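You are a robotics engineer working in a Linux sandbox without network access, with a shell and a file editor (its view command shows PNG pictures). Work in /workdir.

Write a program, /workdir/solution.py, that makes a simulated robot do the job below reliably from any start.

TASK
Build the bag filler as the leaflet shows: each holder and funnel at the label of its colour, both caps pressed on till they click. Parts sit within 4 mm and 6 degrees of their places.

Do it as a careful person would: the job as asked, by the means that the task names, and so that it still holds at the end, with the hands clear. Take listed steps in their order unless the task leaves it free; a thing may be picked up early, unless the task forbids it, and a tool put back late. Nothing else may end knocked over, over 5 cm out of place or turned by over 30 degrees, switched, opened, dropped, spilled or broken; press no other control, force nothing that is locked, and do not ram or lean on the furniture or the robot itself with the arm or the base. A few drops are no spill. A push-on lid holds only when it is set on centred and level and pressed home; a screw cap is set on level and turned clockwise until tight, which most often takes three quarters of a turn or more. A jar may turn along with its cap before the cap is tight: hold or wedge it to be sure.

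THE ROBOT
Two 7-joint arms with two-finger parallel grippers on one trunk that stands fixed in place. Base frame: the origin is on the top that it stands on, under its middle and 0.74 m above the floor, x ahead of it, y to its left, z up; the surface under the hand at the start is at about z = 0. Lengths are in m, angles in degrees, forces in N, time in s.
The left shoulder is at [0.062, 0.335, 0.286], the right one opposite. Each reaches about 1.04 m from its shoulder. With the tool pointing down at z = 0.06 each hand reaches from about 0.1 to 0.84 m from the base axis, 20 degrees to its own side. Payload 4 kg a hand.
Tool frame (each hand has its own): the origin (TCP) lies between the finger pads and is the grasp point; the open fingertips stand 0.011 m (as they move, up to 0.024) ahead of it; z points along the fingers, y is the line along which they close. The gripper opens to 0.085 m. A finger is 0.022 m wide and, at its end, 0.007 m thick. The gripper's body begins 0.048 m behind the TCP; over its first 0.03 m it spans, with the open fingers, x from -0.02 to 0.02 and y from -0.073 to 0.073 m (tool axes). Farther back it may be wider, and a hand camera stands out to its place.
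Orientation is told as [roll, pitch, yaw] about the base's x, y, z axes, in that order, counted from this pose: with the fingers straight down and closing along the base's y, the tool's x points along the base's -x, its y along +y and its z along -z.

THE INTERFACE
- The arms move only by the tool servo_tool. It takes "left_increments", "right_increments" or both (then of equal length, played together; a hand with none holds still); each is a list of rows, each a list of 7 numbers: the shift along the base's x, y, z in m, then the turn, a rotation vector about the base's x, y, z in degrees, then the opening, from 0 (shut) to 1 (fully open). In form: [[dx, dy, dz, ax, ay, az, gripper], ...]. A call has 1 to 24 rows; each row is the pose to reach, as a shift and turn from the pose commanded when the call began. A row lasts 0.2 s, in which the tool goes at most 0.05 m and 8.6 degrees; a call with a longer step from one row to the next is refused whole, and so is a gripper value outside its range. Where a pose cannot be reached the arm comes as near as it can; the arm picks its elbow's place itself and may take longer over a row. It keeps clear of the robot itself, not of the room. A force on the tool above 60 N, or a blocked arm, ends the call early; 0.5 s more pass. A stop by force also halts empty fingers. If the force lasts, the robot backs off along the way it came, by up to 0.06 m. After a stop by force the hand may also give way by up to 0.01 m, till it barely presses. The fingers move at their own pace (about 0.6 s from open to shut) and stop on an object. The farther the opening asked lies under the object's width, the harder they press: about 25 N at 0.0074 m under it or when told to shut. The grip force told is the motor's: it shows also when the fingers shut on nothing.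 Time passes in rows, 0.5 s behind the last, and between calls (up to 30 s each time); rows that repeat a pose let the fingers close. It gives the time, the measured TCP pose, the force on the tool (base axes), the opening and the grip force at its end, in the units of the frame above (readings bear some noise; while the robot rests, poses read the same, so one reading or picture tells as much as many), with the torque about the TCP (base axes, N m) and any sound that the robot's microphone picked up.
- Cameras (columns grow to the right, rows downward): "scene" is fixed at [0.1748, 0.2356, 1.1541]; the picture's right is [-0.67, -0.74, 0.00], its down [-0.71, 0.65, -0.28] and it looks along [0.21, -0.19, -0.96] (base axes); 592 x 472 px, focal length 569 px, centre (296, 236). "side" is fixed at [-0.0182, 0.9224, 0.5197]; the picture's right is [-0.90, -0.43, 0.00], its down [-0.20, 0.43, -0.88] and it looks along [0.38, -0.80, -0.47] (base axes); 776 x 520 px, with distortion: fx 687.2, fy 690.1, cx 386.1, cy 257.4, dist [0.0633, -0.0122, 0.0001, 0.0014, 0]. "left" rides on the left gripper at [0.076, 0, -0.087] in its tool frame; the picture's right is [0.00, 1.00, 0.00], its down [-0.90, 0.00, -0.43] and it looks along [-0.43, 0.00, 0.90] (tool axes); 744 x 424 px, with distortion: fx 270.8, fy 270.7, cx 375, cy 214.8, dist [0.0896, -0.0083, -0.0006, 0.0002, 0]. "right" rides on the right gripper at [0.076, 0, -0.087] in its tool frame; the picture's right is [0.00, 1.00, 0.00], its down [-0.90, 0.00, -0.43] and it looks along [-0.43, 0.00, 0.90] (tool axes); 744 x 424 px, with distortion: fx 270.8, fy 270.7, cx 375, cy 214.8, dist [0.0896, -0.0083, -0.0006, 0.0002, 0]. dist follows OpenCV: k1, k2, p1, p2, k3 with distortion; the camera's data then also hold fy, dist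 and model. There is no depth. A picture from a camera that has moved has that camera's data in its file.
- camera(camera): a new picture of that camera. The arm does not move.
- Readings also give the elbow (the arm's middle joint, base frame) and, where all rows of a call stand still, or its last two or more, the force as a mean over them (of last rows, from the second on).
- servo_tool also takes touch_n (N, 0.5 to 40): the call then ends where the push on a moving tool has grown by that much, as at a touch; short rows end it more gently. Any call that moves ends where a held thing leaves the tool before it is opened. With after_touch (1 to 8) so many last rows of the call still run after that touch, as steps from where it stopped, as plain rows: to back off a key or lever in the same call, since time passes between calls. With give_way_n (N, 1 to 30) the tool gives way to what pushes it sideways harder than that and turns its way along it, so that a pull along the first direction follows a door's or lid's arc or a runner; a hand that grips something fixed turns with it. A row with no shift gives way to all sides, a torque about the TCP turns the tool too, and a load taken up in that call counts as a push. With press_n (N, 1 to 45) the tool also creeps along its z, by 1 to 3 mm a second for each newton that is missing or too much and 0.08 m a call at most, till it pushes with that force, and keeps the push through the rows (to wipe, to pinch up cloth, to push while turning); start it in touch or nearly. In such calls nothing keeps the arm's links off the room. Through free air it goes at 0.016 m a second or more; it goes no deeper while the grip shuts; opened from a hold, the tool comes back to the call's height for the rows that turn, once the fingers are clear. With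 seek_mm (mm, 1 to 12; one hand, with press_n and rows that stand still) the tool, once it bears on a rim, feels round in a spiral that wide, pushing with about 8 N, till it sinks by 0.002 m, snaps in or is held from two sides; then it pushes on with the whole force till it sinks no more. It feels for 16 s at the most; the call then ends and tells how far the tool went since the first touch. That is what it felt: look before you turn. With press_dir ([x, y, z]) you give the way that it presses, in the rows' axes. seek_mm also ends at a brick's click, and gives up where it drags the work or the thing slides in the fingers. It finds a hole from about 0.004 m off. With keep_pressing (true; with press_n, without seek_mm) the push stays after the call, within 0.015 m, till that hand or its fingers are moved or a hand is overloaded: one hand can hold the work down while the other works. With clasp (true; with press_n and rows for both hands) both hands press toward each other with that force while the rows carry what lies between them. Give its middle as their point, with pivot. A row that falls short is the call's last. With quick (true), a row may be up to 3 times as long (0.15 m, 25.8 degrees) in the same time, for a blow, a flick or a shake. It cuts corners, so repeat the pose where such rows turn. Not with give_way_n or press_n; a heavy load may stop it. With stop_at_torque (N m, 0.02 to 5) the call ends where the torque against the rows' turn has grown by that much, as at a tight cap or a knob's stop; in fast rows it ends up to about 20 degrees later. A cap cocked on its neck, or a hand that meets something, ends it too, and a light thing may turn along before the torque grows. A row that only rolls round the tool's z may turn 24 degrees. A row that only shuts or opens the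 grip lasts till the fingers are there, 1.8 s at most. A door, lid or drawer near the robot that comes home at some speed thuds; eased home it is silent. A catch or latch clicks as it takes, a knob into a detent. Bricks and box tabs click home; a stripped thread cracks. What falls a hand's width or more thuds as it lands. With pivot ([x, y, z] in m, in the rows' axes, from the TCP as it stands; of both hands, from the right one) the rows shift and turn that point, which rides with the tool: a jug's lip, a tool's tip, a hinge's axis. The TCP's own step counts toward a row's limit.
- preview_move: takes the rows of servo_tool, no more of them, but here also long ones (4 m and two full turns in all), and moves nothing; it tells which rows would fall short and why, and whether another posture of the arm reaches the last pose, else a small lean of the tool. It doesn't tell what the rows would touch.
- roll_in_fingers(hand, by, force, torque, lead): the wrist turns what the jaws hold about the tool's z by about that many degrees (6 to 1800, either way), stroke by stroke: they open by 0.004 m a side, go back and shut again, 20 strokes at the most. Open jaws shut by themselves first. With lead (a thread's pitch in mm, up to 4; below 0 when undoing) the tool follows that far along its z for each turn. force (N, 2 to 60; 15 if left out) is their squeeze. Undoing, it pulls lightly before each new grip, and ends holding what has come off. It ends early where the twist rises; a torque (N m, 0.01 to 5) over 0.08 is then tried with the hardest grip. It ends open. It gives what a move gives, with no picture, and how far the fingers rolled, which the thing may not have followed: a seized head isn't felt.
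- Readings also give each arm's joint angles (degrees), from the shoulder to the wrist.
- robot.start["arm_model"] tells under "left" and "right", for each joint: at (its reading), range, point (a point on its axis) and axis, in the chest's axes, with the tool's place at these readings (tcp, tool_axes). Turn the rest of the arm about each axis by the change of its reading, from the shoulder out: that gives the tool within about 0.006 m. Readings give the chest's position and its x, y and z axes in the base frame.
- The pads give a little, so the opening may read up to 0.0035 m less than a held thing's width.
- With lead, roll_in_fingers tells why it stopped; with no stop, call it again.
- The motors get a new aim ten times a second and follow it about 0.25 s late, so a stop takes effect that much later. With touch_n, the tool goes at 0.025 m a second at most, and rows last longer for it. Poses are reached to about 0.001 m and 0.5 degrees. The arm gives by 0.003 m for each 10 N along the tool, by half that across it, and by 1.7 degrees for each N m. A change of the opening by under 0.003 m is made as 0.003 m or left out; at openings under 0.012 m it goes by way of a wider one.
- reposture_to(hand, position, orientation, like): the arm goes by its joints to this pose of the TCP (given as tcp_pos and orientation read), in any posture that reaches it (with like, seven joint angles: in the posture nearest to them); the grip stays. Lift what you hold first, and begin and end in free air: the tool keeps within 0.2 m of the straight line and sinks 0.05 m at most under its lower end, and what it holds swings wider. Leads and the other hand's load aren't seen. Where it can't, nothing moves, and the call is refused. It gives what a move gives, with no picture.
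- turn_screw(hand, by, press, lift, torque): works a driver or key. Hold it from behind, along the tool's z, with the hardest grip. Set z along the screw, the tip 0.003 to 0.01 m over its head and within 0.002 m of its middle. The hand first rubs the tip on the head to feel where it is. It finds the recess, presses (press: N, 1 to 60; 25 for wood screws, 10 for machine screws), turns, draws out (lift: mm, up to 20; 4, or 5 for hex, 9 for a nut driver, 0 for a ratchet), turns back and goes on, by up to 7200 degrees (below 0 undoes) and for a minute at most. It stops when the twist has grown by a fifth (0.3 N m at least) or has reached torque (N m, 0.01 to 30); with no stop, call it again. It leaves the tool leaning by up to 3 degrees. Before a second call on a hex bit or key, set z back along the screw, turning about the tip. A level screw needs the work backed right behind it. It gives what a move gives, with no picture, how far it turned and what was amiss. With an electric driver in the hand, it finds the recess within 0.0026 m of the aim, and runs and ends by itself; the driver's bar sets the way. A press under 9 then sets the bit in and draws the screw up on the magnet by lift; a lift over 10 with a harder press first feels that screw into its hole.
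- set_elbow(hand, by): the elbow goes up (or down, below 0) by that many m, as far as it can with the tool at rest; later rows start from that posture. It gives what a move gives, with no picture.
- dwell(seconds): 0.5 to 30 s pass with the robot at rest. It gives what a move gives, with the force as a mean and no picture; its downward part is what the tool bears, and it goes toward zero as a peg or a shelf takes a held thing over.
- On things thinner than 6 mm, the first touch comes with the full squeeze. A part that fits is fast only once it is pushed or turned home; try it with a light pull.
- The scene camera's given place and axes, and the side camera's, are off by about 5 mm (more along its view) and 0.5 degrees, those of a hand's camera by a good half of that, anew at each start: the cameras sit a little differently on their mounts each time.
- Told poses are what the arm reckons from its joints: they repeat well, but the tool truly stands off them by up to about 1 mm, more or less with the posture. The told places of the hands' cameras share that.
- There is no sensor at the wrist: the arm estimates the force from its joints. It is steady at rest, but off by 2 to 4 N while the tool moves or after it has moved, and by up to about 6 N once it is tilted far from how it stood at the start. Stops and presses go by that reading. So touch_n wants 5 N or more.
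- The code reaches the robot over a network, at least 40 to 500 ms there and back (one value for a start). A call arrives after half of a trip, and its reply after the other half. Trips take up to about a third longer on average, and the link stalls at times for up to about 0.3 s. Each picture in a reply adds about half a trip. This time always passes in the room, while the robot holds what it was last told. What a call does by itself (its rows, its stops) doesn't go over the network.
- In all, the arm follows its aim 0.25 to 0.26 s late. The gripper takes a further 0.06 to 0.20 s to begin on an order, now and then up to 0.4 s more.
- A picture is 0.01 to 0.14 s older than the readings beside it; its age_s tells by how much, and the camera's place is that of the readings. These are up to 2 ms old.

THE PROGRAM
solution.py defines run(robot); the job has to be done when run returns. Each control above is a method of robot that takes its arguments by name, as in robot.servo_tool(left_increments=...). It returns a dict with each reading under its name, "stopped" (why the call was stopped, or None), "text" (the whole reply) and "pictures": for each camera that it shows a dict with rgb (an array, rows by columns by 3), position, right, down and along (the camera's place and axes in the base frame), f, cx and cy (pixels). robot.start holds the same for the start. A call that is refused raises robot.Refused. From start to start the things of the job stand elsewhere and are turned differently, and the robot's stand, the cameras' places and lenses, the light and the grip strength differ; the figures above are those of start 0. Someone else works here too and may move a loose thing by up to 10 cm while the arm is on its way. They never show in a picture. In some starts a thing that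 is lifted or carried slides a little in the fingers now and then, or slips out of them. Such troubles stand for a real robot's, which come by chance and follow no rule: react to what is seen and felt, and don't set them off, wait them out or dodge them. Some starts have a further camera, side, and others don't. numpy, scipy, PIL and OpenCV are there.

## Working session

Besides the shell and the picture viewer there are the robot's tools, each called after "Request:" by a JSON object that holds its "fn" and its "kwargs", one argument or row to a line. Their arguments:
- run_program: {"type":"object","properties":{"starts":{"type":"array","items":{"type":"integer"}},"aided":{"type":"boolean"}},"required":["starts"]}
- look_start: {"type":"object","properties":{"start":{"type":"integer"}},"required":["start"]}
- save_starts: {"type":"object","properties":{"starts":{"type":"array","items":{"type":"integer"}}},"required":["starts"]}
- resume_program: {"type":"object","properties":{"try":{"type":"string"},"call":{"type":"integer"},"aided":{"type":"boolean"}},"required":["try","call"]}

Start 0 reads:
time: 0.0
left_tcp_pos: [0.3747, 0.0412, 0.2712]
left_orientation: [-0.1, -0.1, 0.1]
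left_force: [0.0, 0.0, 0.0]
left_moment: [0.0, 0.0, 0.0]
left_grip_width: 0.0853
left_grip_force: 0.0
left_joint angles: [23.5, 20.3, -26.3, 90.8, 9.4, 71.0, 128.5]
left_elbow: [0.194, 0.279, 0.6811]
right_tcp_pos: [0.2889, -0.2412, 0.3431]
right_orientation: [0.1, 0.0, 0.0]
right_force: [0.0, 0.0, 0.0]
right_moment: [0.0, 0.0, 0.0]
right_grip_width: 0.0853
right_grip_force: 0.1
right_joint angles: [87.0, -18.0, 48.0, 109.1, 13.3, 83.3, 138.0]
right_elbow: [0.0609, -0.4549, 0.6878]
chest position: [-0.0001, -0.0, 0.2859]
chest axes: [[1.0, 0.0004, 0.0], [-0.0004, 1.0, 0.0], [0.0, 0.0, 1.0]]
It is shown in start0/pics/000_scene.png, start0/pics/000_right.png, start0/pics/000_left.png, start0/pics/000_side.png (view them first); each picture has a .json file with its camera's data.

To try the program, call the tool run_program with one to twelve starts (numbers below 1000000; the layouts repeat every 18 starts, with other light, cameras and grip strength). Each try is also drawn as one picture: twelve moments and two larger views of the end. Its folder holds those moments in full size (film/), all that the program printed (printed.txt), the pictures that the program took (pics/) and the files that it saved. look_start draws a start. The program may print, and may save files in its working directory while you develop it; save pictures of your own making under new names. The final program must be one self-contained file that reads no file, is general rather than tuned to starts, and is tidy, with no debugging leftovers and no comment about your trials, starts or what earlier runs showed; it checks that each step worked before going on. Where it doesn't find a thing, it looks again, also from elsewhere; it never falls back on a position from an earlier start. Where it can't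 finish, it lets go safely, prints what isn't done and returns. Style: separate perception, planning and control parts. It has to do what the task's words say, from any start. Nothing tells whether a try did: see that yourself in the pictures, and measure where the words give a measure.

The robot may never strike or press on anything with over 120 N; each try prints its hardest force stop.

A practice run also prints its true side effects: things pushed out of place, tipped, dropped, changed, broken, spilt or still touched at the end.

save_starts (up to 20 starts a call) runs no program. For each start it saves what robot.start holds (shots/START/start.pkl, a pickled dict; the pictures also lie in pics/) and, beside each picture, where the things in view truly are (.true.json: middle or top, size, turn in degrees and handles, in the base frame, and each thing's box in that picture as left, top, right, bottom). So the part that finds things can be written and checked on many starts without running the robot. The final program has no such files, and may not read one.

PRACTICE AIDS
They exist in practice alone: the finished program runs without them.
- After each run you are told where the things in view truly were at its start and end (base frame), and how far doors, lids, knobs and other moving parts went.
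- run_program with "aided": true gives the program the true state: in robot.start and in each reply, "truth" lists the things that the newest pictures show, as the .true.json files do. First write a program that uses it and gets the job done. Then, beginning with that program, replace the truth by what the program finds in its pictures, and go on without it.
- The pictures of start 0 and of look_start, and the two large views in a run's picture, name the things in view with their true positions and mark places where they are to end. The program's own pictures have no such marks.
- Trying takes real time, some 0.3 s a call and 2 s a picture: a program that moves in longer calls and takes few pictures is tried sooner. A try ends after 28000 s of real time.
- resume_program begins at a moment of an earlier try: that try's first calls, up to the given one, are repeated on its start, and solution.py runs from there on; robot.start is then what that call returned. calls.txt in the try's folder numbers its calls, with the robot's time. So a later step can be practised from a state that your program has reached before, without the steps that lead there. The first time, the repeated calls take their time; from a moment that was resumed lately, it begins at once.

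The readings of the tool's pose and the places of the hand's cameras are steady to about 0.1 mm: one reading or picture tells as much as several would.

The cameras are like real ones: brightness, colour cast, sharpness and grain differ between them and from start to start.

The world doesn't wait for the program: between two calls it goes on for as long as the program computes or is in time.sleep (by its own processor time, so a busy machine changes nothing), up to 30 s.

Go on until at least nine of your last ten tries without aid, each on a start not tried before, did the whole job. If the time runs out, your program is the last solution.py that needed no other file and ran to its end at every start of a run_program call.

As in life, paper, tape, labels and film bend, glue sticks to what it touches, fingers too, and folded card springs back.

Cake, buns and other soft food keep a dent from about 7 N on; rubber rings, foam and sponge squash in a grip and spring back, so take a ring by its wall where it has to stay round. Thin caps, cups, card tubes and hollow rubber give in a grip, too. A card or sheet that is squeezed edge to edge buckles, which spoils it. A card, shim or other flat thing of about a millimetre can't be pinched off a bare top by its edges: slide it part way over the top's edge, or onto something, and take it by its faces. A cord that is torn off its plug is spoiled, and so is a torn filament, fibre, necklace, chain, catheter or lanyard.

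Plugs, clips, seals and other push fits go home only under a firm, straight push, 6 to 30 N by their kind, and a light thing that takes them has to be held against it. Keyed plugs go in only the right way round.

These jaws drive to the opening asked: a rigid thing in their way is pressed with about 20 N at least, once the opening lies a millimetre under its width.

```bash
cd /workdir; ls -laR . | head -50; nproc; free -g; python3 -V; pip list 2>/dev/null
```

```text
.:
total 16
drwxr-xr-x  4 agent agent 4096 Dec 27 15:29 .
drwxr-xr-x 22 root  root  4096 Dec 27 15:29 ..
drwxr-xr-x  2 agent agent 4096 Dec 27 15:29 pics
drwxr-xr-x  3 agent agent 4096 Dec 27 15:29 start0

./pics:
total 8
drwxr-xr-x 2 agent agent 4096 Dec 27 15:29 .
drwxr-xr-x 4 agent agent 4096 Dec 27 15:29 ..

./start0:
total 12
drwxr-xr-x 3 agent agent 4096 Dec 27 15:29 .
drwxr-xr-x 4 agent agent 4096 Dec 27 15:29 ..
drwxr-xr-x 2 agent agent 4096 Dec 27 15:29 pics

./start0/pics:
total 1732
drwxr-xr-x 2 agent agent   4096 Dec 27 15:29 .
drwxr-xr-x 3 agent agent   4096 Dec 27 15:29 ..
-rw-r--r-- 1 agent agent    275 Jan  1  1970 000_left.json
-rw-r--r-- 1 agent agent 398002 Jan  1  1970 000_left.png
-rw-r--r-- 1 agent agent    271 Jan  1  1970 000_right.json
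-rw-r--r-- 1 agent agent 403436 Jan  1  1970 000_right.png
-rw-r--r-- 1 agent agent    198 Jan  1  1970 000_scene.json
-rw-r--r-- 1 agent agent 384186 Jan  1  1970 000_scene.png
-rw-r--r-- 1 agent agent    276 Jan  1  1970 000_side.json
-rw-r--r-- 1 agent agent 554923 Jan  1  1970 000_side.png
2
               total        used        free      shared  buff/cache   available
Mem:               3           0           3           0           0           3
Swap:              0           0           0
Python 3.13.15
```

View /workdir/start0/pics/000_scene.png

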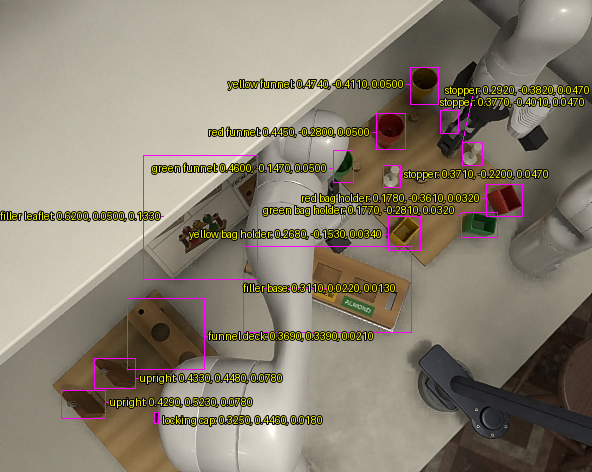

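View /workdir/start0/pics/000_right.png

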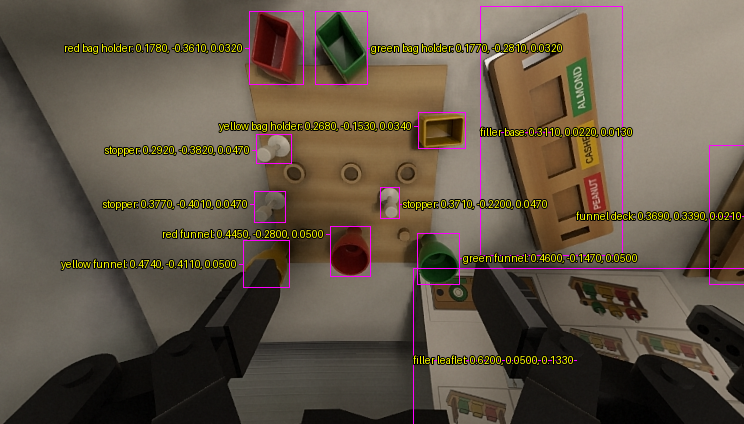

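View /workdir/start0/pics/000_left.png

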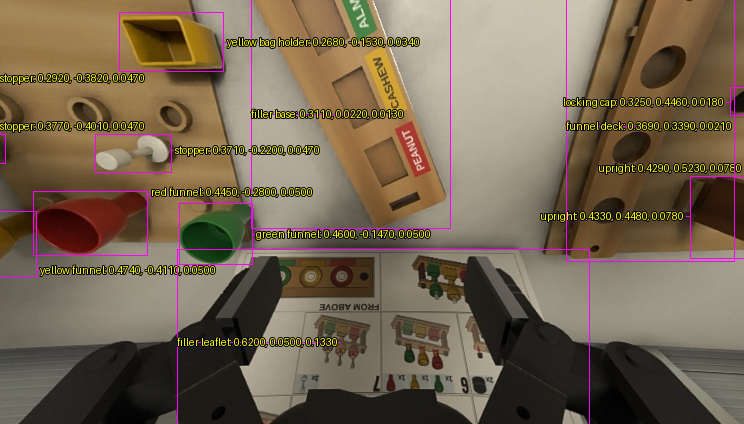

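View /workdir/start0/pics/000_side.png

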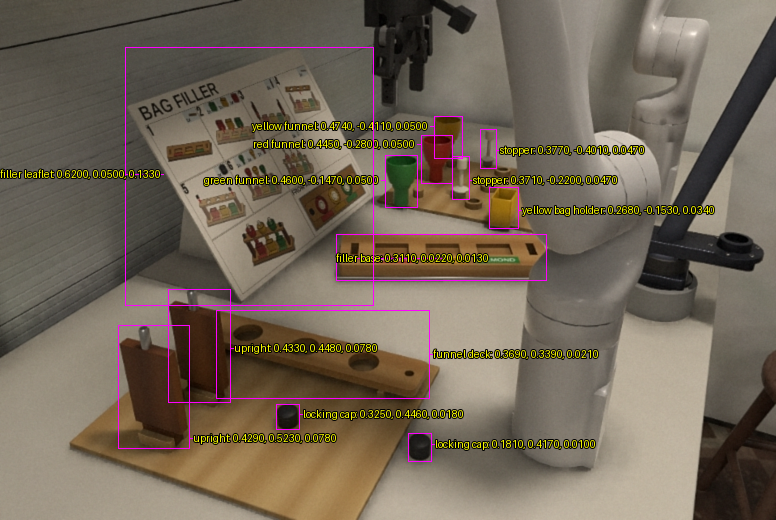

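Request:
{"fn": "save_starts", "kwargs": {
  "starts": [0,1,2,3,4,5,6,7,8,9,10,11,12,13,14,15,16,17]
}}

```text
shots/0: start.pkl, pics/000_scene.true.json, pics/000_right.true.json, pics/000_left.true.json, pics/000_side.true.json
shots/1: start.pkl, pics/000_scene.true.json, pics/000_right.true.json, pics/000_left.true.json, pics/000_side.true.json
shots/2: start.pkl, pics/000_scene.true.json, pics/000_right.true.json, pics/000_left.true.json, pics/000_side.true.json
shots/3: start.pkl, pics/000_scene.true.json, pics/000_right.true.json, pics/000_left.true.json, pics/000_side.true.json
shots/4: start.pkl, pics/000_scene.true.json, pics/000_right.true.json, pics/000_left.true.json, pics/000_side.true.json
shots/5: start.pkl, pics/000_scene.true.json, pics/000_right.true.json, pics/000_left.true.json, pics/000_side.true.json
shots/6: start.pkl, pics/000_scene.true.json, pics/000_right.true.json, pics/000_left.true.json, pics/000_side.true.json
shots/7: start.pkl, pics/000_scene.true.json, pics/000_right.true.json, pics/000_left.true.json, pics/000_side.true.json
shots/8: start.pkl, pics/000_scene.true.json, pics/000_right.true.json, pics/000_left.true.json, pics/000_side.true.json
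shots/9: start.pkl, pics/000_scene.true.json, pics/000_right.true.json, pics/000_left.true.json, pics/000_side.true.json
shots/10: start.pkl, pics/000_scene.true.json, pics/000_right.true.json, pics/000_left.true.json, pics/000_side.true.json
shots/11: start.pkl, pics/000_scene.true.json, pics/000_right.true.json, pics/000_left.true.json, pics/000_side.true.json
shots/12: start.pkl, pics/000_scene.true.json, pics/000_right.true.json, pics/000_left.true.json, pics/000_side.true.json
shots/13: start.pkl, pics/000_scene.true.json, pics/000_right.true.json, pics/000_left.true.json, pics/000_side.true.json
shots/14: start.pkl, pics/000_scene.true.json, pics/000_right.true.json, pics/000_left.true.json, pics/000_side.true.json
shots/15: start.pkl, pics/000_scene.true.json, pics/000_right.true.json, pics/000_left.true.json, pics/000_side.true.json
shots/16: start.pkl, pics/000_scene.true.json, pics/000_right.true.json, pics/000_left.true.json, pics/000_side.true.json
shots/17: start.pkl, pics/000_scene.true.json, pics/000_right.true.json, pics/000_left.true.json, pics/000_side.true.json
```

```bash
cd /workdir; ls -R shots/0; cat shots/0/pics/000_side.true.json; echo; python3 -c "
import pickle,pprint
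d=pickle.load(open('shots/0/start.pkl','rb'))
for k,v in d.items():
    if k=='pictures':
        for c,p in v.items():
            print(c,{a:(b if a!='rgb' else b.shape) for a,b in p.items()})
    else: print(k,v)
"
```

```text
shots/0:
pics
start.pkl

shots/0/pics:
000_left.json
000_left.png
000_left.true.json
000_right.json
000_right.png
000_right.true.json
000_scene.json
000_scene.png
000_scene.true.json
000_side.json
000_side.png
000_side.true.json
{"time_s": 0.0, "things": [{"name": "filler base", "centre": [0.311, 0.022, 0.013], "size": [0.33, 0.11, 0.026], "yaw": -154.0, "tilt": 0, "foot_top_z": [0.0, 0.026], "box": [336, 234, 546, 280]}, {"name": "upright", "centre": [0.429, 0.523, 0.078], "size": [0.012, 0.058, 0.14], "yaw": -87.0, "tilt": 0, "foot_top_z": [0.008, 0.148], "box": [118, 325, 189, 448]}, {"name": "upright", "centre": [0.433, 0.448, 0.078], "size": [0.012, 0.058, 0.14], "yaw": -87.0, "tilt": 0, "foot_top_z": [0.008, 0.148], "box": [168, 289, 230, 402]}, {"name": "funnel deck", "centre": [0.369, 0.339, 0.021], "size": [0.308, 0.058, 0.01], "yaw": 3.0, "tilt": 0, "foot_top_z": [0.016, 0.026], "box": [216, 310, 429, 398]}, {"name": "red bag holder", "centre": [0.178, -0.361, 0.032], "size": [0.052, 0.036, 0.052], "yaw": 162.0, "tilt": 13, "foot_top_z": [0.0, 0.064]}, {"name": "red funnel", "centre": [0.445, -0.28, 0.05], "size": [0.059, 0.059, 0.084], "yaw": -90.0, "tilt": 0, "foot_top_z": [0.008, 0.092], "box": [421, 135, 452, 183]}, {"name": "stopper", "centre": [0.371, -0.22, 0.047], "size": [0.031, 0.031, 0.078], "yaw": 149.0, "tilt": 0, "foot_top_z": [0.008, 0.086], "box": [452, 156, 469, 199]}, {"name": "yellow bag holder", "centre": [0.268, -0.153, 0.034], "size": [0.052, 0.036, 0.052], "yaw": 94.0, "tilt": 0, "foot_top_z": [0.008, 0.06], "box":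 [489, 187, 518, 228]}, {"name": "yellow funnel", "centre": [0.474, -0.411, 0.05], "size": [0.059, 0.059, 0.084], "yaw": -32.0, "tilt": 0, "foot_top_z": [0.008, 0.092], "box": [434, 116, 462, 158]}, {"name": "stopper", "centre": [0.377, -0.401, 0.047], "size": [0.031, 0.031, 0.078], "yaw": 105.0, "tilt": 0, "foot_top_z": [0.008, 0.086], "box": [480, 129, 496, 168]}, {"name": "green bag holder", "centre": [0.177, -0.281, 0.032], "size": [0.052, 0.036, 0.052], "yaw": -143.0, "tilt": 12, "foot_top_z": [0.0, 0.064]}, {"name": "green funnel", "centre": [0.46, -0.147, 0.05], "size": [0.059, 0.059, 0.084], "yaw": -177.0, "tilt": 0, "foot_top_z": [0.008, 0.092], "box": [385, 155, 417, 207]}, {"name": "stopper", "centre": [0.292, -0.382, 0.047], "size": [0.031, 0.031, 0.078], "yaw": 25.0, "tilt": 0, "foot_top_z": [0.008, 0.086]}, {"name": "locking cap", "centre": [0.181, 0.417, 0.01], "size": [0.023, 0.023, 0.019], "yaw": -152.0, "tilt": 0, "foot_top_z": [0.0, 0.019], "box": [408, 433, 431, 461]}, {"name": "locking cap", "centre": [0.325, 0.446, 0.018], "size": [0.023, 0.023, 0.019], "yaw": 8.0, "tilt": 0, "foot_top_z": [0.008, 0.027], "box": [276, 404, 299, 429]}, {"name": "filler leaflet", "centre": [0.62, 0.05, 0.133], "size": [0.42, 0.193, 0.265], "yaw": -90.0, "tilt": 0, "foot_top_z": [0.0, 0.265], "box": [125, 47, 373, 305]}]}
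stopped None
text time: 0.0
left_tcp_pos: [0.3747, 0.0412, 0.2712]
left_orientation: [-0.1, -0.1, 0.1]
left_force: [0.0, 0.0, 0.0]
left_moment: [0.0, 0.0, 0.0]
left_grip_width: 0.0853
left_grip_force: 0.0
left_joint angles: [23.5, 20.3, -26.3, 90.8, 9.4, 71.0, 128.5]
left_elbow: [0.194, 0.279, 0.6811]
right_tcp_pos: [0.2889, -0.2412, 0.3431]
right_orientation: [0.1, 0.0, 0.0]
right_force: [0.0, 0.0, 0.0]
right_moment: [0.0, 0.0, 0.0]
right_grip_width: 0.0853
right_grip_force: 0.1
right_joint angles: [87.0, -18.0, 48.0, 109.1, 13.3, 83.3, 138.0]
right_elbow: [0.0609, -0.4549, 0.6878]
chest position: [-0.0001, -0.0, 0.2859]
chest axes: [[1.0, 0.0004, 0.0], [-0.0004, 1.0, 0.0], [0.0, 0.0, 1.0]]
time 0.0
left_tcp_pos [0.3747, 0.0412, 0.2712]
left_orientation [-0.1, -0.1, 0.1]
left_force [0.0, 0.0, 0.0]
left_moment [0.0, 0.0, 0.0]
left_grip_width 0.0853
left_grip_force 0.0
left_joint angles [23.5, 20.3, -26.3, 90.8, 9.4, 71.0, 128.5]
left_elbow [0.194, 0.279, 0.6811]
right_tcp_pos [0.2889, -0.2412, 0.3431]
right_orientation [0.1, 0.0, 0.0]
right_force [0.0, 0.0, 0.0]
right_moment [0.0, 0.0, 0.0]
right_grip_width 0.0853
right_grip_force 0.1
right_joint angles [87.0, -18.0, 48.0, 109.1, 13.3, 83.3, 138.0]
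right_elbow [0.0609, -0.4549, 0.6878]
chest position [-0.0001, -0.0, 0.2859]
chest axes [[1.0, 0.0004, 0.0], [-0.0004, 1.0, 0.0], [0.0, 0.0, 1.0]]
scene {'position': array([0.1748, 0.2356, 1.1541]), 'right': array([-0.674 , -0.7387,  0.    ]), 'down': array([-0.7085,  0.6464, -0.2832]), 'along': array([ 0.2092, -0.1909, -0.9591]), 'f': 569.4, 'cx': 296.0, 'cy': 236.0, 'age_s': 0.037, 'rgb': (472, 592, 3)}
right {'position': array([ 0.2127, -0.2411,  0.43  ]), 'right': array([1.e-03, 1.e+00, 6.e-04]), 'down': array([ 0.9034, -0.0011,  0.4287]), 'along': array([ 4.287e-01,  2.000e-04, -9.034e-01]), 'f': 270.8, 'cx': 375.0, 'cy': 214.8, 'fy': 270.7, 'dist': array([ 0.0896, -0.0083, -0.0006,  0.0002,  0.    ]), 'model': 'radial', 'age_s': 0.03, 'rgb': (424, 744, 3)}
left {'position': array([0.2978, 0.041 , 0.3584]), 'right': array([-1.0e-04,  1.0e+00, -1.8e-03]), 'down': array([9.027e-01, 8.000e-04, 4.301e-01]), 'along': array([ 0.4302, -0.0015, -0.9027]), 'f': 270.8, 'cx': 375.0, 'cy': 214.8, 'fy': 270.7, 'dist': array([ 0.0896, -0.0083, -0.0006,  0.0002,  0.    ]), 'model': 'radial', 'age_s': 0.038, 'rgb': (424, 744, 3)}
side {'position': array([-0.0182,  0.9224,  0.5197]), 'right': array([-0.9025, -0.4307,  0.    ]), 'down': array([-0.2038,  0.427 , -0.881 ]), 'along': array([ 0.3795, -0.7951, -0.4732]), 'f': 687.2, 'cx': 386.1, 'cy': 257.4, 'fy': 690.1, 'dist': array([ 0.0633, -0.0122,  0.0001,  0.0014,  0.    ]), 'model': 'radial', 'age_s': 0.019, 'rgb': (520, 776, 3)}
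arm_model {'left': {'at': [23.48, 20.3, -26.34, 90.79, 9.35, 70.99, 128.51], 'range': [[-175.0, 175.0], [-126.0, 126.0], [-175.0, 175.0], [2.0, 145.0], [-175.0, 175.0], [-117.0, 117.0], [-175.0, 175.0]], 'point': [[0.06, 0.33, -0.1283], [0.0621, 0.3349, 0.0], [0.1316, 0.3117, 0.1973], [0.1939, 0.2784, 0.3956], [0.3121, 0.12, 0.3291], [0.3744, 0.0416, 0.2948], [0.3744, 0.0412, 0.1274]], 'axis': [[0.0, 0.0, -1.0], [0.3984, 0.9172, 0.0], [0.3182, -0.1382, 0.9379], [0.7387, 0.6562, -0.1539], [0.5897, -0.7399, -0.3238], [0.782, 0.6233, -0.0002], [0.0011, -0.0017, -1.0]], 'slides': [False, False, False, False, False, False, False], 'tcp': [0.3746, 0.0409, -0.0147], 'tool_axes': [[-1.0, -0.0009, -0.0011], [-0.0009, 1.0, -0.0017], [0.0011, -0.0017, -1.0]]}, 'right': {'at': [87.05, -17.96, 48.04, 109.07, 13.29, 83.32, 137.99], 'range': [[-175.0, 175.0], [-126.0, 126.0], [-175.0, 175.0], [2.0, 145.0], [-175.0, 175.0], [-117.0, 117.0], [-175.0, 175.0]], 'point': [[0.06, -0.33, -0.1283], [0.0654, -0.3303, 0.0], [0.0684, -0.3954, 0.2002], [0.061, -0.4554, 0.4018], [0.2108, -0.3122, 0.379], [0.2889, -0.2416, 0.3668], [0.2887, -0.2413, 0.1993]], 'axis': [[0.0, 0.0, 1.0], [-0.9987, 0.0515, 0.0], [0.0159, 0.3079, -0.9513], [-0.6313, 0.7409, 0.2292], [-0.738, -0.6647, 0.116], [-0.6692, 0.7431, 0.0009], [0.0003, -0.001, 1.0]], 'slides': [False, False, False, False, False, False, False], 'tcp': [0.2887, -0.2412, 0.0573], 'tool_axes': [[-1.0, 0.0002, 0.0003], [0.0002, 1.0, 0.001], [-0.0003, 0.001, -1.0]]}}
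```

```bash
cd /workdir; mkdir -p tools view; cat > tools/ov.py <<'E'
import pickle,json,glob,numpy as np,cv2
def truth(s):
    best=None
    al={}
    for f in glob.glob(f'shots/{s}/pics/*.true.json'):
        for t in json.load(open(f))['things']:
            al[(t['name'],tuple(t['centre']))]=t
    return list(al.values())
if __name__=='__main__':
  for s in range(18):
    d=pickle.load(open(f'shots/{s}/start.pkl','rb'))
    print('== start',s,list(d['pictures']),d['left_tcp_pos'],d['right_tcp_pos'],d['left_orientation'],d['right_orientation'],d['chest position'], {c:(p['rgb'].shape,p['f']) for c,p in d['pictures'].items()})
    for t in sorted(truth(s),key=lambda t:t['name']):
        print('  ',t['name'],t['centre'],t['size'],t['yaw'],t['tilt'],t['foot_top_z'])
E
python3 tools/ov.py | head -150
```

```text
== start 0 ['scene', 'right', 'left', 'side'] [0.3747, 0.0412, 0.2712] [0.2889, -0.2412, 0.3431] [-0.1, -0.1, 0.1] [0.1, 0.0, 0.0] [-0.0001, -0.0, 0.2859] {'scene': ((472, 592, 3), 569.4), 'right': ((424, 744, 3), 270.8), 'left': ((424, 744, 3), 270.8), 'side': ((520, 776, 3), 687.2)}
   filler base [0.311, 0.022, 0.013] [0.33, 0.11, 0.026] -154.0 0 [0.0, 0.026]
   filler leaflet [0.62, 0.05, 0.133] [0.42, 0.193, 0.265] -90.0 0 [0.0, 0.265]
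   funnel deck [0.369, 0.339, 0.021] [0.308, 0.058, 0.01] 3.0 0 [0.016, 0.026]
   green bag holder [0.177, -0.281, 0.032] [0.052, 0.036, 0.052] -143.0 12 [0.0, 0.064]
   green funnel [0.46, -0.147, 0.05] [0.059, 0.059, 0.084] -177.0 0 [0.008, 0.092]
   locking cap [0.181, 0.417, 0.01] [0.023, 0.023, 0.019] -152.0 0 [0.0, 0.019]
   locking cap [0.325, 0.446, 0.018] [0.023, 0.023, 0.019] 8.0 0 [0.008, 0.027]
   red bag holder [0.178, -0.361, 0.032] [0.052, 0.036, 0.052] 162.0 13 [0.0, 0.064]
   red funnel [0.445, -0.28, 0.05] [0.059, 0.059, 0.084] -90.0 0 [0.008, 0.092]
   stopper [0.371, -0.22, 0.047] [0.031, 0.031, 0.078] 149.0 0 [0.008, 0.086]
   stopper [0.377, -0.401, 0.047] [0.031, 0.031, 0.078] 105.0 0 [0.008, 0.086]
   stopper [0.292, -0.382, 0.047] [0.031, 0.031, 0.078] 25.0 0 [0.008, 0.086]
   upright [0.429, 0.523, 0.078] [0.012, 0.058, 0.14] -87.0 0 [0.008, 0.148]
   upright [0.433, 0.448, 0.078] [0.012, 0.058, 0.14] -87.0 0 [0.008, 0.148]
   yellow bag holder [0.268, -0.153, 0.034] [0.052, 0.036, 0.052] 94.0 0 [0.008, 0.06]
   yellow funnel [0.474, -0.411, 0.05] [0.059, 0.059, 0.084] -32.0 0 [0.008, 0.092]
== start 1 ['scene', 'right', 'left', 'side'] [0.4302, 0.1628, 0.2528] [0.4879, -0.2395, 0.2256] [0.0, 0.0, 0.0] [0.1, 0.0, 0.1] [-0.0, 0.0001, 0.2856] {'scene': ((472, 592, 3), 548.0), 'right': ((424, 744, 3), 270.8), 'left': ((424, 744, 3), 270.8), 'side': ((520, 776, 3), 636.4)}
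   filler base [0.284, 0.156, 0.013] [0.33, 0.11, 0.026] 34.0 0 [0.0, 0.026]
   filler leaflet [0.621, 0.153, 0.133] [0.42, 0.193, 0.265] -91.0 0 [0.0, 0.265]
   funnel deck [0.336, 0.394, 0.021] [0.308, 0.058, 0.01] 7.0 0 [0.016, 0.026]
   green bag holder [0.218, -0.157, 0.034] [0.052, 0.036, 0.052] -47.0 0 [0.008, 0.06]
   green funnel [0.439, -0.044, 0.05] [0.059, 0.059, 0.084] 126.0 0 [0.008, 0.092]
   locking cap [0.224, 0.598, 0.018] [0.023, 0.023, 0.019] -47.0 0 [0.008, 0.027]
   locking cap [0.191, 0.516, 0.018] [0.023, 0.023, 0.019] 112.0 0 [0.008, 0.027]
   red bag holder [0.193, -0.261, 0.034] [0.052, 0.036, 0.052] -113.0 0 [0.008, 0.06]
   red funnel [0.432, -0.172, 0.05] [0.059, 0.059, 0.084] -90.0 0 [0.008, 0.092]
   stopper [0.415, -0.237, 0.047] [0.031, 0.031, 0.078] -36.0 0 [0.008, 0.086]
   stopper [0.491, -0.322, 0.039] [0.031, 0.031, 0.078] -127.0 0 [0.0, 0.078]
   stopper [0.497, -0.122, 0.047] [0.031, 0.031, 0.078] -148.0 0 [0.008, 0.086]
   upright [0.385, 0.581, 0.078] [0.012, 0.058, 0.14] -83.0 0 [0.008, 0.148]
   upright [0.393, 0.506, 0.078] [0.012, 0.058, 0.14] -83.0 0 [0.008, 0.148]
   yellow bag holder [0.264, -0.046, 0.034] [0.052, 0.036, 0.052] 25.0 0 [0.008, 0.06]
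   yellow funnel [0.321, -0.305, 0.05] [0.059, 0.059, 0.084] 42.0 0 [0.008, 0.092]
== start 2 ['scene', 'right', 'left', 'side'] [0.3553, 0.1231, 0.2244] [0.5481, -0.2649, 0.2243] [0.0, 0.0, 0.1] [0.0, 0.0, 0.0] [0.0001, 0.0, 0.2856] {'scene': ((472, 592, 3), 526.2), 'right': ((424, 744, 3), 270.8), 'left': ((424, 744, 3), 270.8), 'side': ((520, 776, 3), 569.8)}
   filler base [0.309, 0.108, 0.013] [0.33, 0.11, 0.026] -95.0 0 [0.0, 0.026]
   filler leaflet [0.57, 0.1, 0.133] [0.42, 0.193, 0.265] -90.0 0 [0.0, 0.265]
   funnel deck [0.3, 0.345, 0.021] [0.308, 0.058, 0.01] 0.0 0 [0.016, 0.026]
   green bag holder [0.172, -0.247, 0.034] [0.052, 0.036, 0.052] -161.0 0 [0.008, 0.06]
   green funnel [0.395, -0.142, 0.05] [0.059, 0.059, 0.084] -90.0 0 [0.008, 0.092]
   locking cap [0.189, 0.576, 0.013] [0.023, 0.023, 0.019] 84.0 25 [0.0, 0.027]
   locking cap [0.32, 0.491, 0.018] [0.023, 0.023, 0.019] 97.0 0 [0.008, 0.027]
   red bag holder [0.227, -0.323, 0.034] [0.052, 0.036, 0.052] 171.0 0 [0.008, 0.06]
   red funnel [0.395, -0.23, 0.05] [0.059, 0.059, 0.084] -90.0 0 [0.008, 0.092]
   stopper [0.231, -0.108, 0.047] [0.031, 0.031, 0.078] -157.0 0 [0.008, 0.086]
   stopper [0.529, -0.209, 0.013] [0.031, 0.031, 0.078] 126.0 97 [-0.009, 0.035]
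   stopper [0.308, -0.305, 0.047] [0.031, 0.031, 0.078] 157.0 0 [0.008, 0.086]
   upright [0.37, 0.525, 0.078] [0.012, 0.058, 0.14] -90.0 0 [0.008, 0.148]
   upright [0.37, 0.45, 0.078] [0.012, 0.058, 0.14] -90.0 0 [0.008, 0.148]
   yellow bag holder [0.153, -0.125, 0.034] [0.052, 0.036, 0.052] -45.0 0 [0.008, 0.06]
   yellow funnel [0.42, -0.347, 0.05] [0.059, 0.059, 0.084] 96.0 0 [0.008, 0.092]
== start 3 ['scene', 'right', 'left', 'side'] [0.5351, 0.0981, 0.2254] [0.2753, -0.2562, 0.3283] [0.0, -0.1, 0.2] [0.1, 0.1, 0.1] [0.0001, 0.0001, 0.2858] {'scene': ((472, 592, 3), 601.8), 'right': ((424, 744, 3), 270.8), 'left': ((424, 744, 3), 270.8), 'side': ((520, 776, 3), 546.9)}
   filler base [0.288, 0.03, 0.013] [0.33, 0.11, 0.026] -172.0 0 [0.0, 0.026]
   filler leaflet [0.612, 0.086, 0.133] [0.42, 0.193, 0.265] -89.0 0 [0.0, 0.265]
   funnel deck [0.324, 0.292, 0.021] [0.308, 0.058, 0.01] 5.0 0 [0.016, 0.026]
   green bag holder [0.231, -0.24, 0.034] [0.052, 0.036, 0.052] 76.0 0 [0.008, 0.06]
   green funnel [0.368, -0.153, 0.05] [0.059, 0.059, 0.084] 108.0 0 [0.008, 0.092]
   locking cap [0.208, 0.491, 0.018] [0.023, 0.023, 0.019] -160.0 0 [0.008, 0.027]
   locking cap [0.19, 0.406, 0.018] [0.023, 0.023, 0.019] -13.0 0 [0.008, 0.027]
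   red bag holder [0.191, -0.335, 0.034] [0.052, 0.036, 0.052] 23.0 0 [0.008, 0.06]
   red funnel [0.486, -0.236, 0.05] [0.059, 0.059, 0.084] -126.0 0 [0.008, 0.092]
   stopper [0.272, -0.152, 0.047] [0.031, 0.031, 0.078] -3.0 0 [0.008, 0.086]
   stopper [0.405, -0.319, 0.047] [0.031, 0.031, 0.078] -114.0 0 [0.008, 0.086]
   stopper [0.218, -0.464, 0.013] [0.031, 0.031, 0.078] 37.0 97 [-0.009, 0.035]
   upright [0.377, 0.477, 0.078] [0.012, 0.058, 0.14] -85.0 0 [0.008, 0.148]
   upright [0.384, 0.403, 0.078] [0.012, 0.058, 0.14] -85.0 0 [0.008, 0.148]
   yellow bag holder [0.212, -0.167, 0.034] [0.052, 0.036, 0.052] -86.0 0 [0.008, 0.06]
   yellow funnel [0.48, -0.34, 0.05] [0.059, 0.059, 0.084] -12.0 0 [0.008, 0.092]
== start 4 ['scene', 'right', 'left', 'side'] [0.3162, 0.7305, 0.274] [0.373, -0.0473, 0.2988] [0.1, 0.0, 0.1] [0.0, -0.1, 0.1] [-0.0001, 0.0001, 0.2858] {'scene': ((472, 592, 3), 648.4), 'right': ((424, 744, 3), 270.8), 'left': ((424, 744, 3), 270.8), 'side': ((520, 776, 3), 687.2)}
   filler base [0.297, 0.222, 0.013] [0.33, 0.11, 0.026] 34.0 0 [0.0, 0.026]
   funnel board [0.35, -0.13, 0.012] [0.27, 0.32, 0.024] -90.0 0 [0.0, 0.024]
   funnel deck [0.333, 0.494, 0.021] [0.308, 0.058, 0.01] -1.0 0 [0.016, 0.026]
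   green bag holder [0.288, -0.148, 0.034] [0.052, 0.036, 0.052] 54.0 0 [0.008, 0.06]
   green funnel [0.417, -0.045, 0.05] [0.059, 0.059, 0.084] -113.0 0 [0.008, 0.092]
   locking cap [0.316, 0.621, 0.018] [0.023, 0.023, 0.019] -173.0 0 [0.008, 0.027]
   locking cap [0.328, 0.563, 0.018] [0.023, 0.023, 0.019] -136.0 0 [0.008, 0.027]
   red bag holder [0.251, -0.277, 0.032] [0.052, 0.036, 0.052] 17.0 15 [0.0, 0.063]
   red funnel [0.445, -0.13, 0.05] [0.059, 0.059, 0.084] -90.0 0 [0.008, 0.092]
   stopper [0.377, -0.198, 0.047] [0.031, 0.031, 0.078] 37.0 0 [0.008, 0.086]
   stopper [0.114, -0.136, 0.013] [0.031, 0.031, 0.078] 97.0 97 [-0.013, 0.039]
   stopper [0.526, -0.095, 0.039] [0.031, 0.031, 0.078] -8.0 0 [0.0, 0.078]
   upright [0.406, 0.673, 0.078] [0.012, 0.058, 0.14] -91.0 0 [0.008, 0.148]
   upright [0.405, 0.598, 0.078] [0.012, 0.058, 0.14] -91.0 0 [0.008, 0.148]
   yellow bag holder [0.215, -0.058, 0.034] [0.052, 0.036, 0.052] 163.0 0 [0.008, 0.06]
   yellow funnel [0.455, -0.26, 0.05] [0.059, 0.059, 0.084] 4.0 0 [0.008, 0.092]
== start 5 ['scene', 'right', 'left', 'side'] [0.4492, 0.0982, 0.2242] [0.4618, -0.2867, 0.2771] [0.0, 0.0, 0.1] [0.1, 0.0, 0.0] [-0.0001, 0.0, 0.2858] {'scene': ((472, 592, 3), 530.2), 'right': ((424, 744, 3), 270.8), 'left': ((424, 744, 3), 270.8), 'side': ((520, 776, 3), 687.2)}
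   filler base [0.351, 0.056, 0.013] [0.33, 0.11, 0.026] -90.0 0 [0.0, 0.026]
   filler leaflet [0.62, 0.05, 0.133] [0.42, 0.193, 0.265] -90.0 0 [0.0, 0.265]
   funnel deck [0.381, 0.341, 0.021] [0.308, 0.058, 0.01] 2.0 0 [0.016, 0.026]
   green bag holder [0.226, -0.286, 0.034] [0.052, 0.036, 0.052] -135.0 0 [0.008, 0.06]
   green funnel [0.47, -0.17, 0.05] [0.059, 0.059, 0.084] 162.0 0 [0.008, 0.092]
   locking cap [0.374, 0.472, 0.018] [0.023, 0.023, 0.019] 98.0 0 [0.008, 0.027]
   locking cap [0.33, 0.44, 0.018] [0.023, 0.023, 0.019] -88.0 0 [0.008, 0.027]
   red bag holder [0.295, -0.458, 0.018] [0.052, 0.036, 0.052] 178.0 90 [0.0, 0.036]
   red funnel [0.445, -0.28, 0.05] [0.059, 0.059, 0.084] -90.0 0 [0.008, 0.092]
   stopper [0.365, -0.275, 0.047] [0.031, 0.031, 0.078] -74.0 0 [0.008, 0.086]
   stopper [0.31, -0.26, 0.047] [0.031, 0.031, 0.078] 2.0 0 [0.008, 0.086]
   stopper [0.299, -0.362, 0.047] [0.031, 0.031, 0.078] 149.0 0 [0.008, 0.086]
   upright [0.446, 0.523, 0.078] [0.012, 0.058, 0.14] -88.0 0 [0.008, 0.148]
   upright [0.448, 0.448, 0.078] [0.012, 0.058, 0.14] -88.0 0 [0.008, 0.148]
   yellow bag holder [0.306, -0.16, 0.034] [0.052, 0.036, 0.052] -40.0 0 [0.008, 0.06]
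   yellow funnel [0.454, -0.455, 0.023] [0.059, 0.059, 0.084] 13.0 77 [-0.027, 0.072]
== start 6 ['scene', 'right', 'left', 'side'] [0.5274, 0.2585, 0.2911] [0.3527, -0.1311, 0.3012] [0.1, 0.0, 0.1] [0.0, 0.0, 0.0] [-0.0002, -0.0001, 0.2859] {'scene': ((472, 592, 3), 550.5), 'right': ((424, 744, 3), 270.8), 'left': ((424, 744, 3), 270.8), 'side': ((520, 776, 3), 687.2)}
   filler base [0.29, 0.108, 0.013] [0.33, 0.11, 0.026] -89.0 0 [0.0, 0.026]
   filler leaflet [0.62, 0.1, 0.133] [0.42, 0.193, 0.265] -90.0 0 [0.0, 0.265]
   funnel deck [0.34, 0.387, 0.021] [0.308, 0.058, 0.01] 5.0 0 [0.016, 0.026]
   green bag holder [0.177, -0.258, 0.032] [0.052, 0.036, 0.052] -129.0 12 [0.0, 0.064]
   green funnel [0.451, -0.099, 0.05] [0.059, 0.059, 0.084] 0.0 0 [0.008, 0.092]
   locking cap [0.32, 0.546, 0.018] [0.023, 0.023, 0.019] 41.0 0 [0.008, 0.027]
   locking cap [0.373, 0.457, 0.018] [0.023, 0.023, 0.019] -95.0 0 [0.008, 0.027]
   red bag holder [0.174, -0.362, 0.031] [0.052, 0.036, 0.052] 14.0 13 [0.0, 0.062]
   red funnel [0.468, -0.242, 0.05] [0.059, 0.059, 0.084] -172.0 0 [0.008, 0.092]
   stopper [0.301, -0.159, 0.047] [0.031, 0.031, 0.078] 156.0 0 [0.008, 0.086]
   stopper [0.322, -0.288, 0.047] [0.031, 0.031, 0.078] -75.0 0 [0.008, 0.086]
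   stopper [0.384, -0.153, 0.047] [0.031, 0.031, 0.078] 179.0 0 [0.008, 0.086]
   upright [0.393, 0.573, 0.078] [0.012, 0.058, 0.14] -85.0 0 [0.008, 0.148]
   upright [0.4, 0.498, 0.078] [0.012, 0.058, 0.14] -85.0 0 [0.008, 0.148]
   yellow bag holder [0.233, -0.128, 0.034] [0.052, 0.036, 0.052] -147.0 0 [0.008, 0.06]
   yellow funnel [0.31, -0.356, 0.05] [0.059, 0.059, 0.084] -80.0 0 [0.008, 0.092]
== start 7 ['scene', 'right', 'left', 'side'] [0.335, 0.1711, 0.2605] [0.3502, -0.1384, 0.2244] [0.0, 0.0, 0.0] [0.0, 0.0, 0.0] [0.0, 0.0, 0.2859] {'scene': ((472, 592, 3), 510.7), 'right': ((424, 744, 3), 270.8), 'left': ((424, 744, 3), 270.8), 'side': ((520, 776, 3), 687.2)}
   filler base [0.27, 0.104, 0.013] [0.33, 0.11, 0.026] -93.0 0 [0.0, 0.026]
   funnel board [0.3, -0.23, 0.012] [0.27, 0.32, 0.024] -90.0 0 [0.0, 0.024]
   funnel deck [0.292, 0.341, 0.021] [0.308, 0.058, 0.01] -1.0 0 [0.016, 0.026]
   green bag holder [0.212, -0.234, 0.034] [0.052, 0.036, 0.052] -63.0 0 [0.008, 0.06]
   green funnel [0.415, -0.097, 0.05] [0.059, 0.059, 0.084] 3.0 0 [0.008, 0.092]
   locking cap [0.262, 0.576, 0.011] [0.023, 0.023, 0.019] -175.0 86 [-0.004, 0.027]
   locking cap [0.136, 0.503, 0.018] [0.023, 0.023, 0.019] -36.0 0 [0.008, 0.027]
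   red bag holder [0.223, -0.351, 0.034] [0.052, 0.036, 0.052] 137.0 0 [0.008, 0.06]
   red funnel [0.446, -0.178, 0.05] [0.059, 0.059, 0.084] 75.0 0 [0.008, 0.092]
   stopper [0.326, -0.215, 0.047] [0.031, 0.031, 0.078] 12.0 0 [0.008, 0.086]
   stopper [0.285, -0.098, 0.047] [0.031, 0.031, 0.078] 0.0 0 [0.008, 0.086]
   stopper [0.123, -0.195, 0.039] [0.031, 0.031, 0.078] 167.0 0 [0.0, 0.078]
   upright [0.365, 0.52, 0.078] [0.012, 0.058, 0.14] -91.0 0 [0.008, 0.148]
   upright [0.364, 0.445, 0.078] [0.012, 0.058, 0.14] -91.0 0 [0.008, 0.148]
   yellow bag holder [0.198, -0.126, 0.034] [0.052, 0.036, 0.052] -23.0 0 [0.008, 0.06]
   yellow funnel [0.381, -0.407, 0.023] [0.059, 0.059, 0.084] -130.0 77 [-0.022, 0.067]
== start 8 ['scene', 'right', 'left', 'side'] [0.4583, 0.036, 0.2251] [0.2939, -0.2345, 0.3215] [0.0, 0.0, 0.0] [0.0, 0.2, 0.1] [-0.0001, 0.0002, 0.2859] {'scene': ((472, 592, 3), 530.7), 'right': ((424, 744, 3), 270.8), 'left': ((424, 744, 3), 270.8), 'side': ((520, 776, 3), 687.2)}
   filler base [0.321, 0.104, 0.013] [0.33, 0.11, 0.026] -23.0 0 [0.0, 0.026]
   filler leaflet [0.62, 0.05, 0.133] [0.42, 0.193, 0.265] -90.0 0 [0.0, 0.265]
   funnel deck [0.431, 0.338, 0.021] [0.308, 0.058, 0.01] -3.0 0 [0.016, 0.026]
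   green bag holder [0.2, -0.302, 0.034] [0.052, 0.036, 0.052] -86.0 0 [0.008, 0.06]
   green funnel [0.332, -0.212, 0.05] [0.059, 0.059, 0.084] 18.0 0 [0.008, 0.092]
   locking cap [0.232, 0.427, 0.01] [0.023, 0.023, 0.019] -43.0 0 [0.0, 0.019]
   locking cap [0.387, 0.456, 0.018] [0.023, 0.023, 0.019] 26.0 0 [0.008, 0.027]
   red bag holder [0.239, -0.373, 0.034] [0.052, 0.036, 0.052] -112.0 0 [0.008, 0.06]
   red funnel [0.437, -0.253, 0.05] [0.059, 0.059, 0.084] -124.0 0 [0.008, 0.092]
   stopper [0.248, -0.31, 0.047] [0.031, 0.031, 0.078] -177.0 0 [0.008, 0.086]
   stopper [0.336, -0.312, 0.047] [0.031, 0.031, 0.078] 32.0 0 [0.008, 0.086]
   stopper [0.323, -0.4, 0.047] [0.031, 0.031, 0.078] 20.0 0 [0.008, 0.086]
   upright [0.511, 0.514, 0.078] [0.012, 0.058, 0.14] -93.0 0 [0.008, 0.148]Traceback (most recent call last):
  File "/workdir/tools/ov.py", line 14, in <module>
    print('  ',t['name'],t['centre'],t['size'],t['yaw'],t['tilt'],t['foot_top_z'])
    ~~~~~^^^^^^^^^^^^^^^^^^^^^^^^^^^^^^^^^^^^^^^^^^^^^^^^^^^^^^^^^^^^^^^^^^^^^^^^^
BrokenPipeError: [Errno 32] Broken pipe
```

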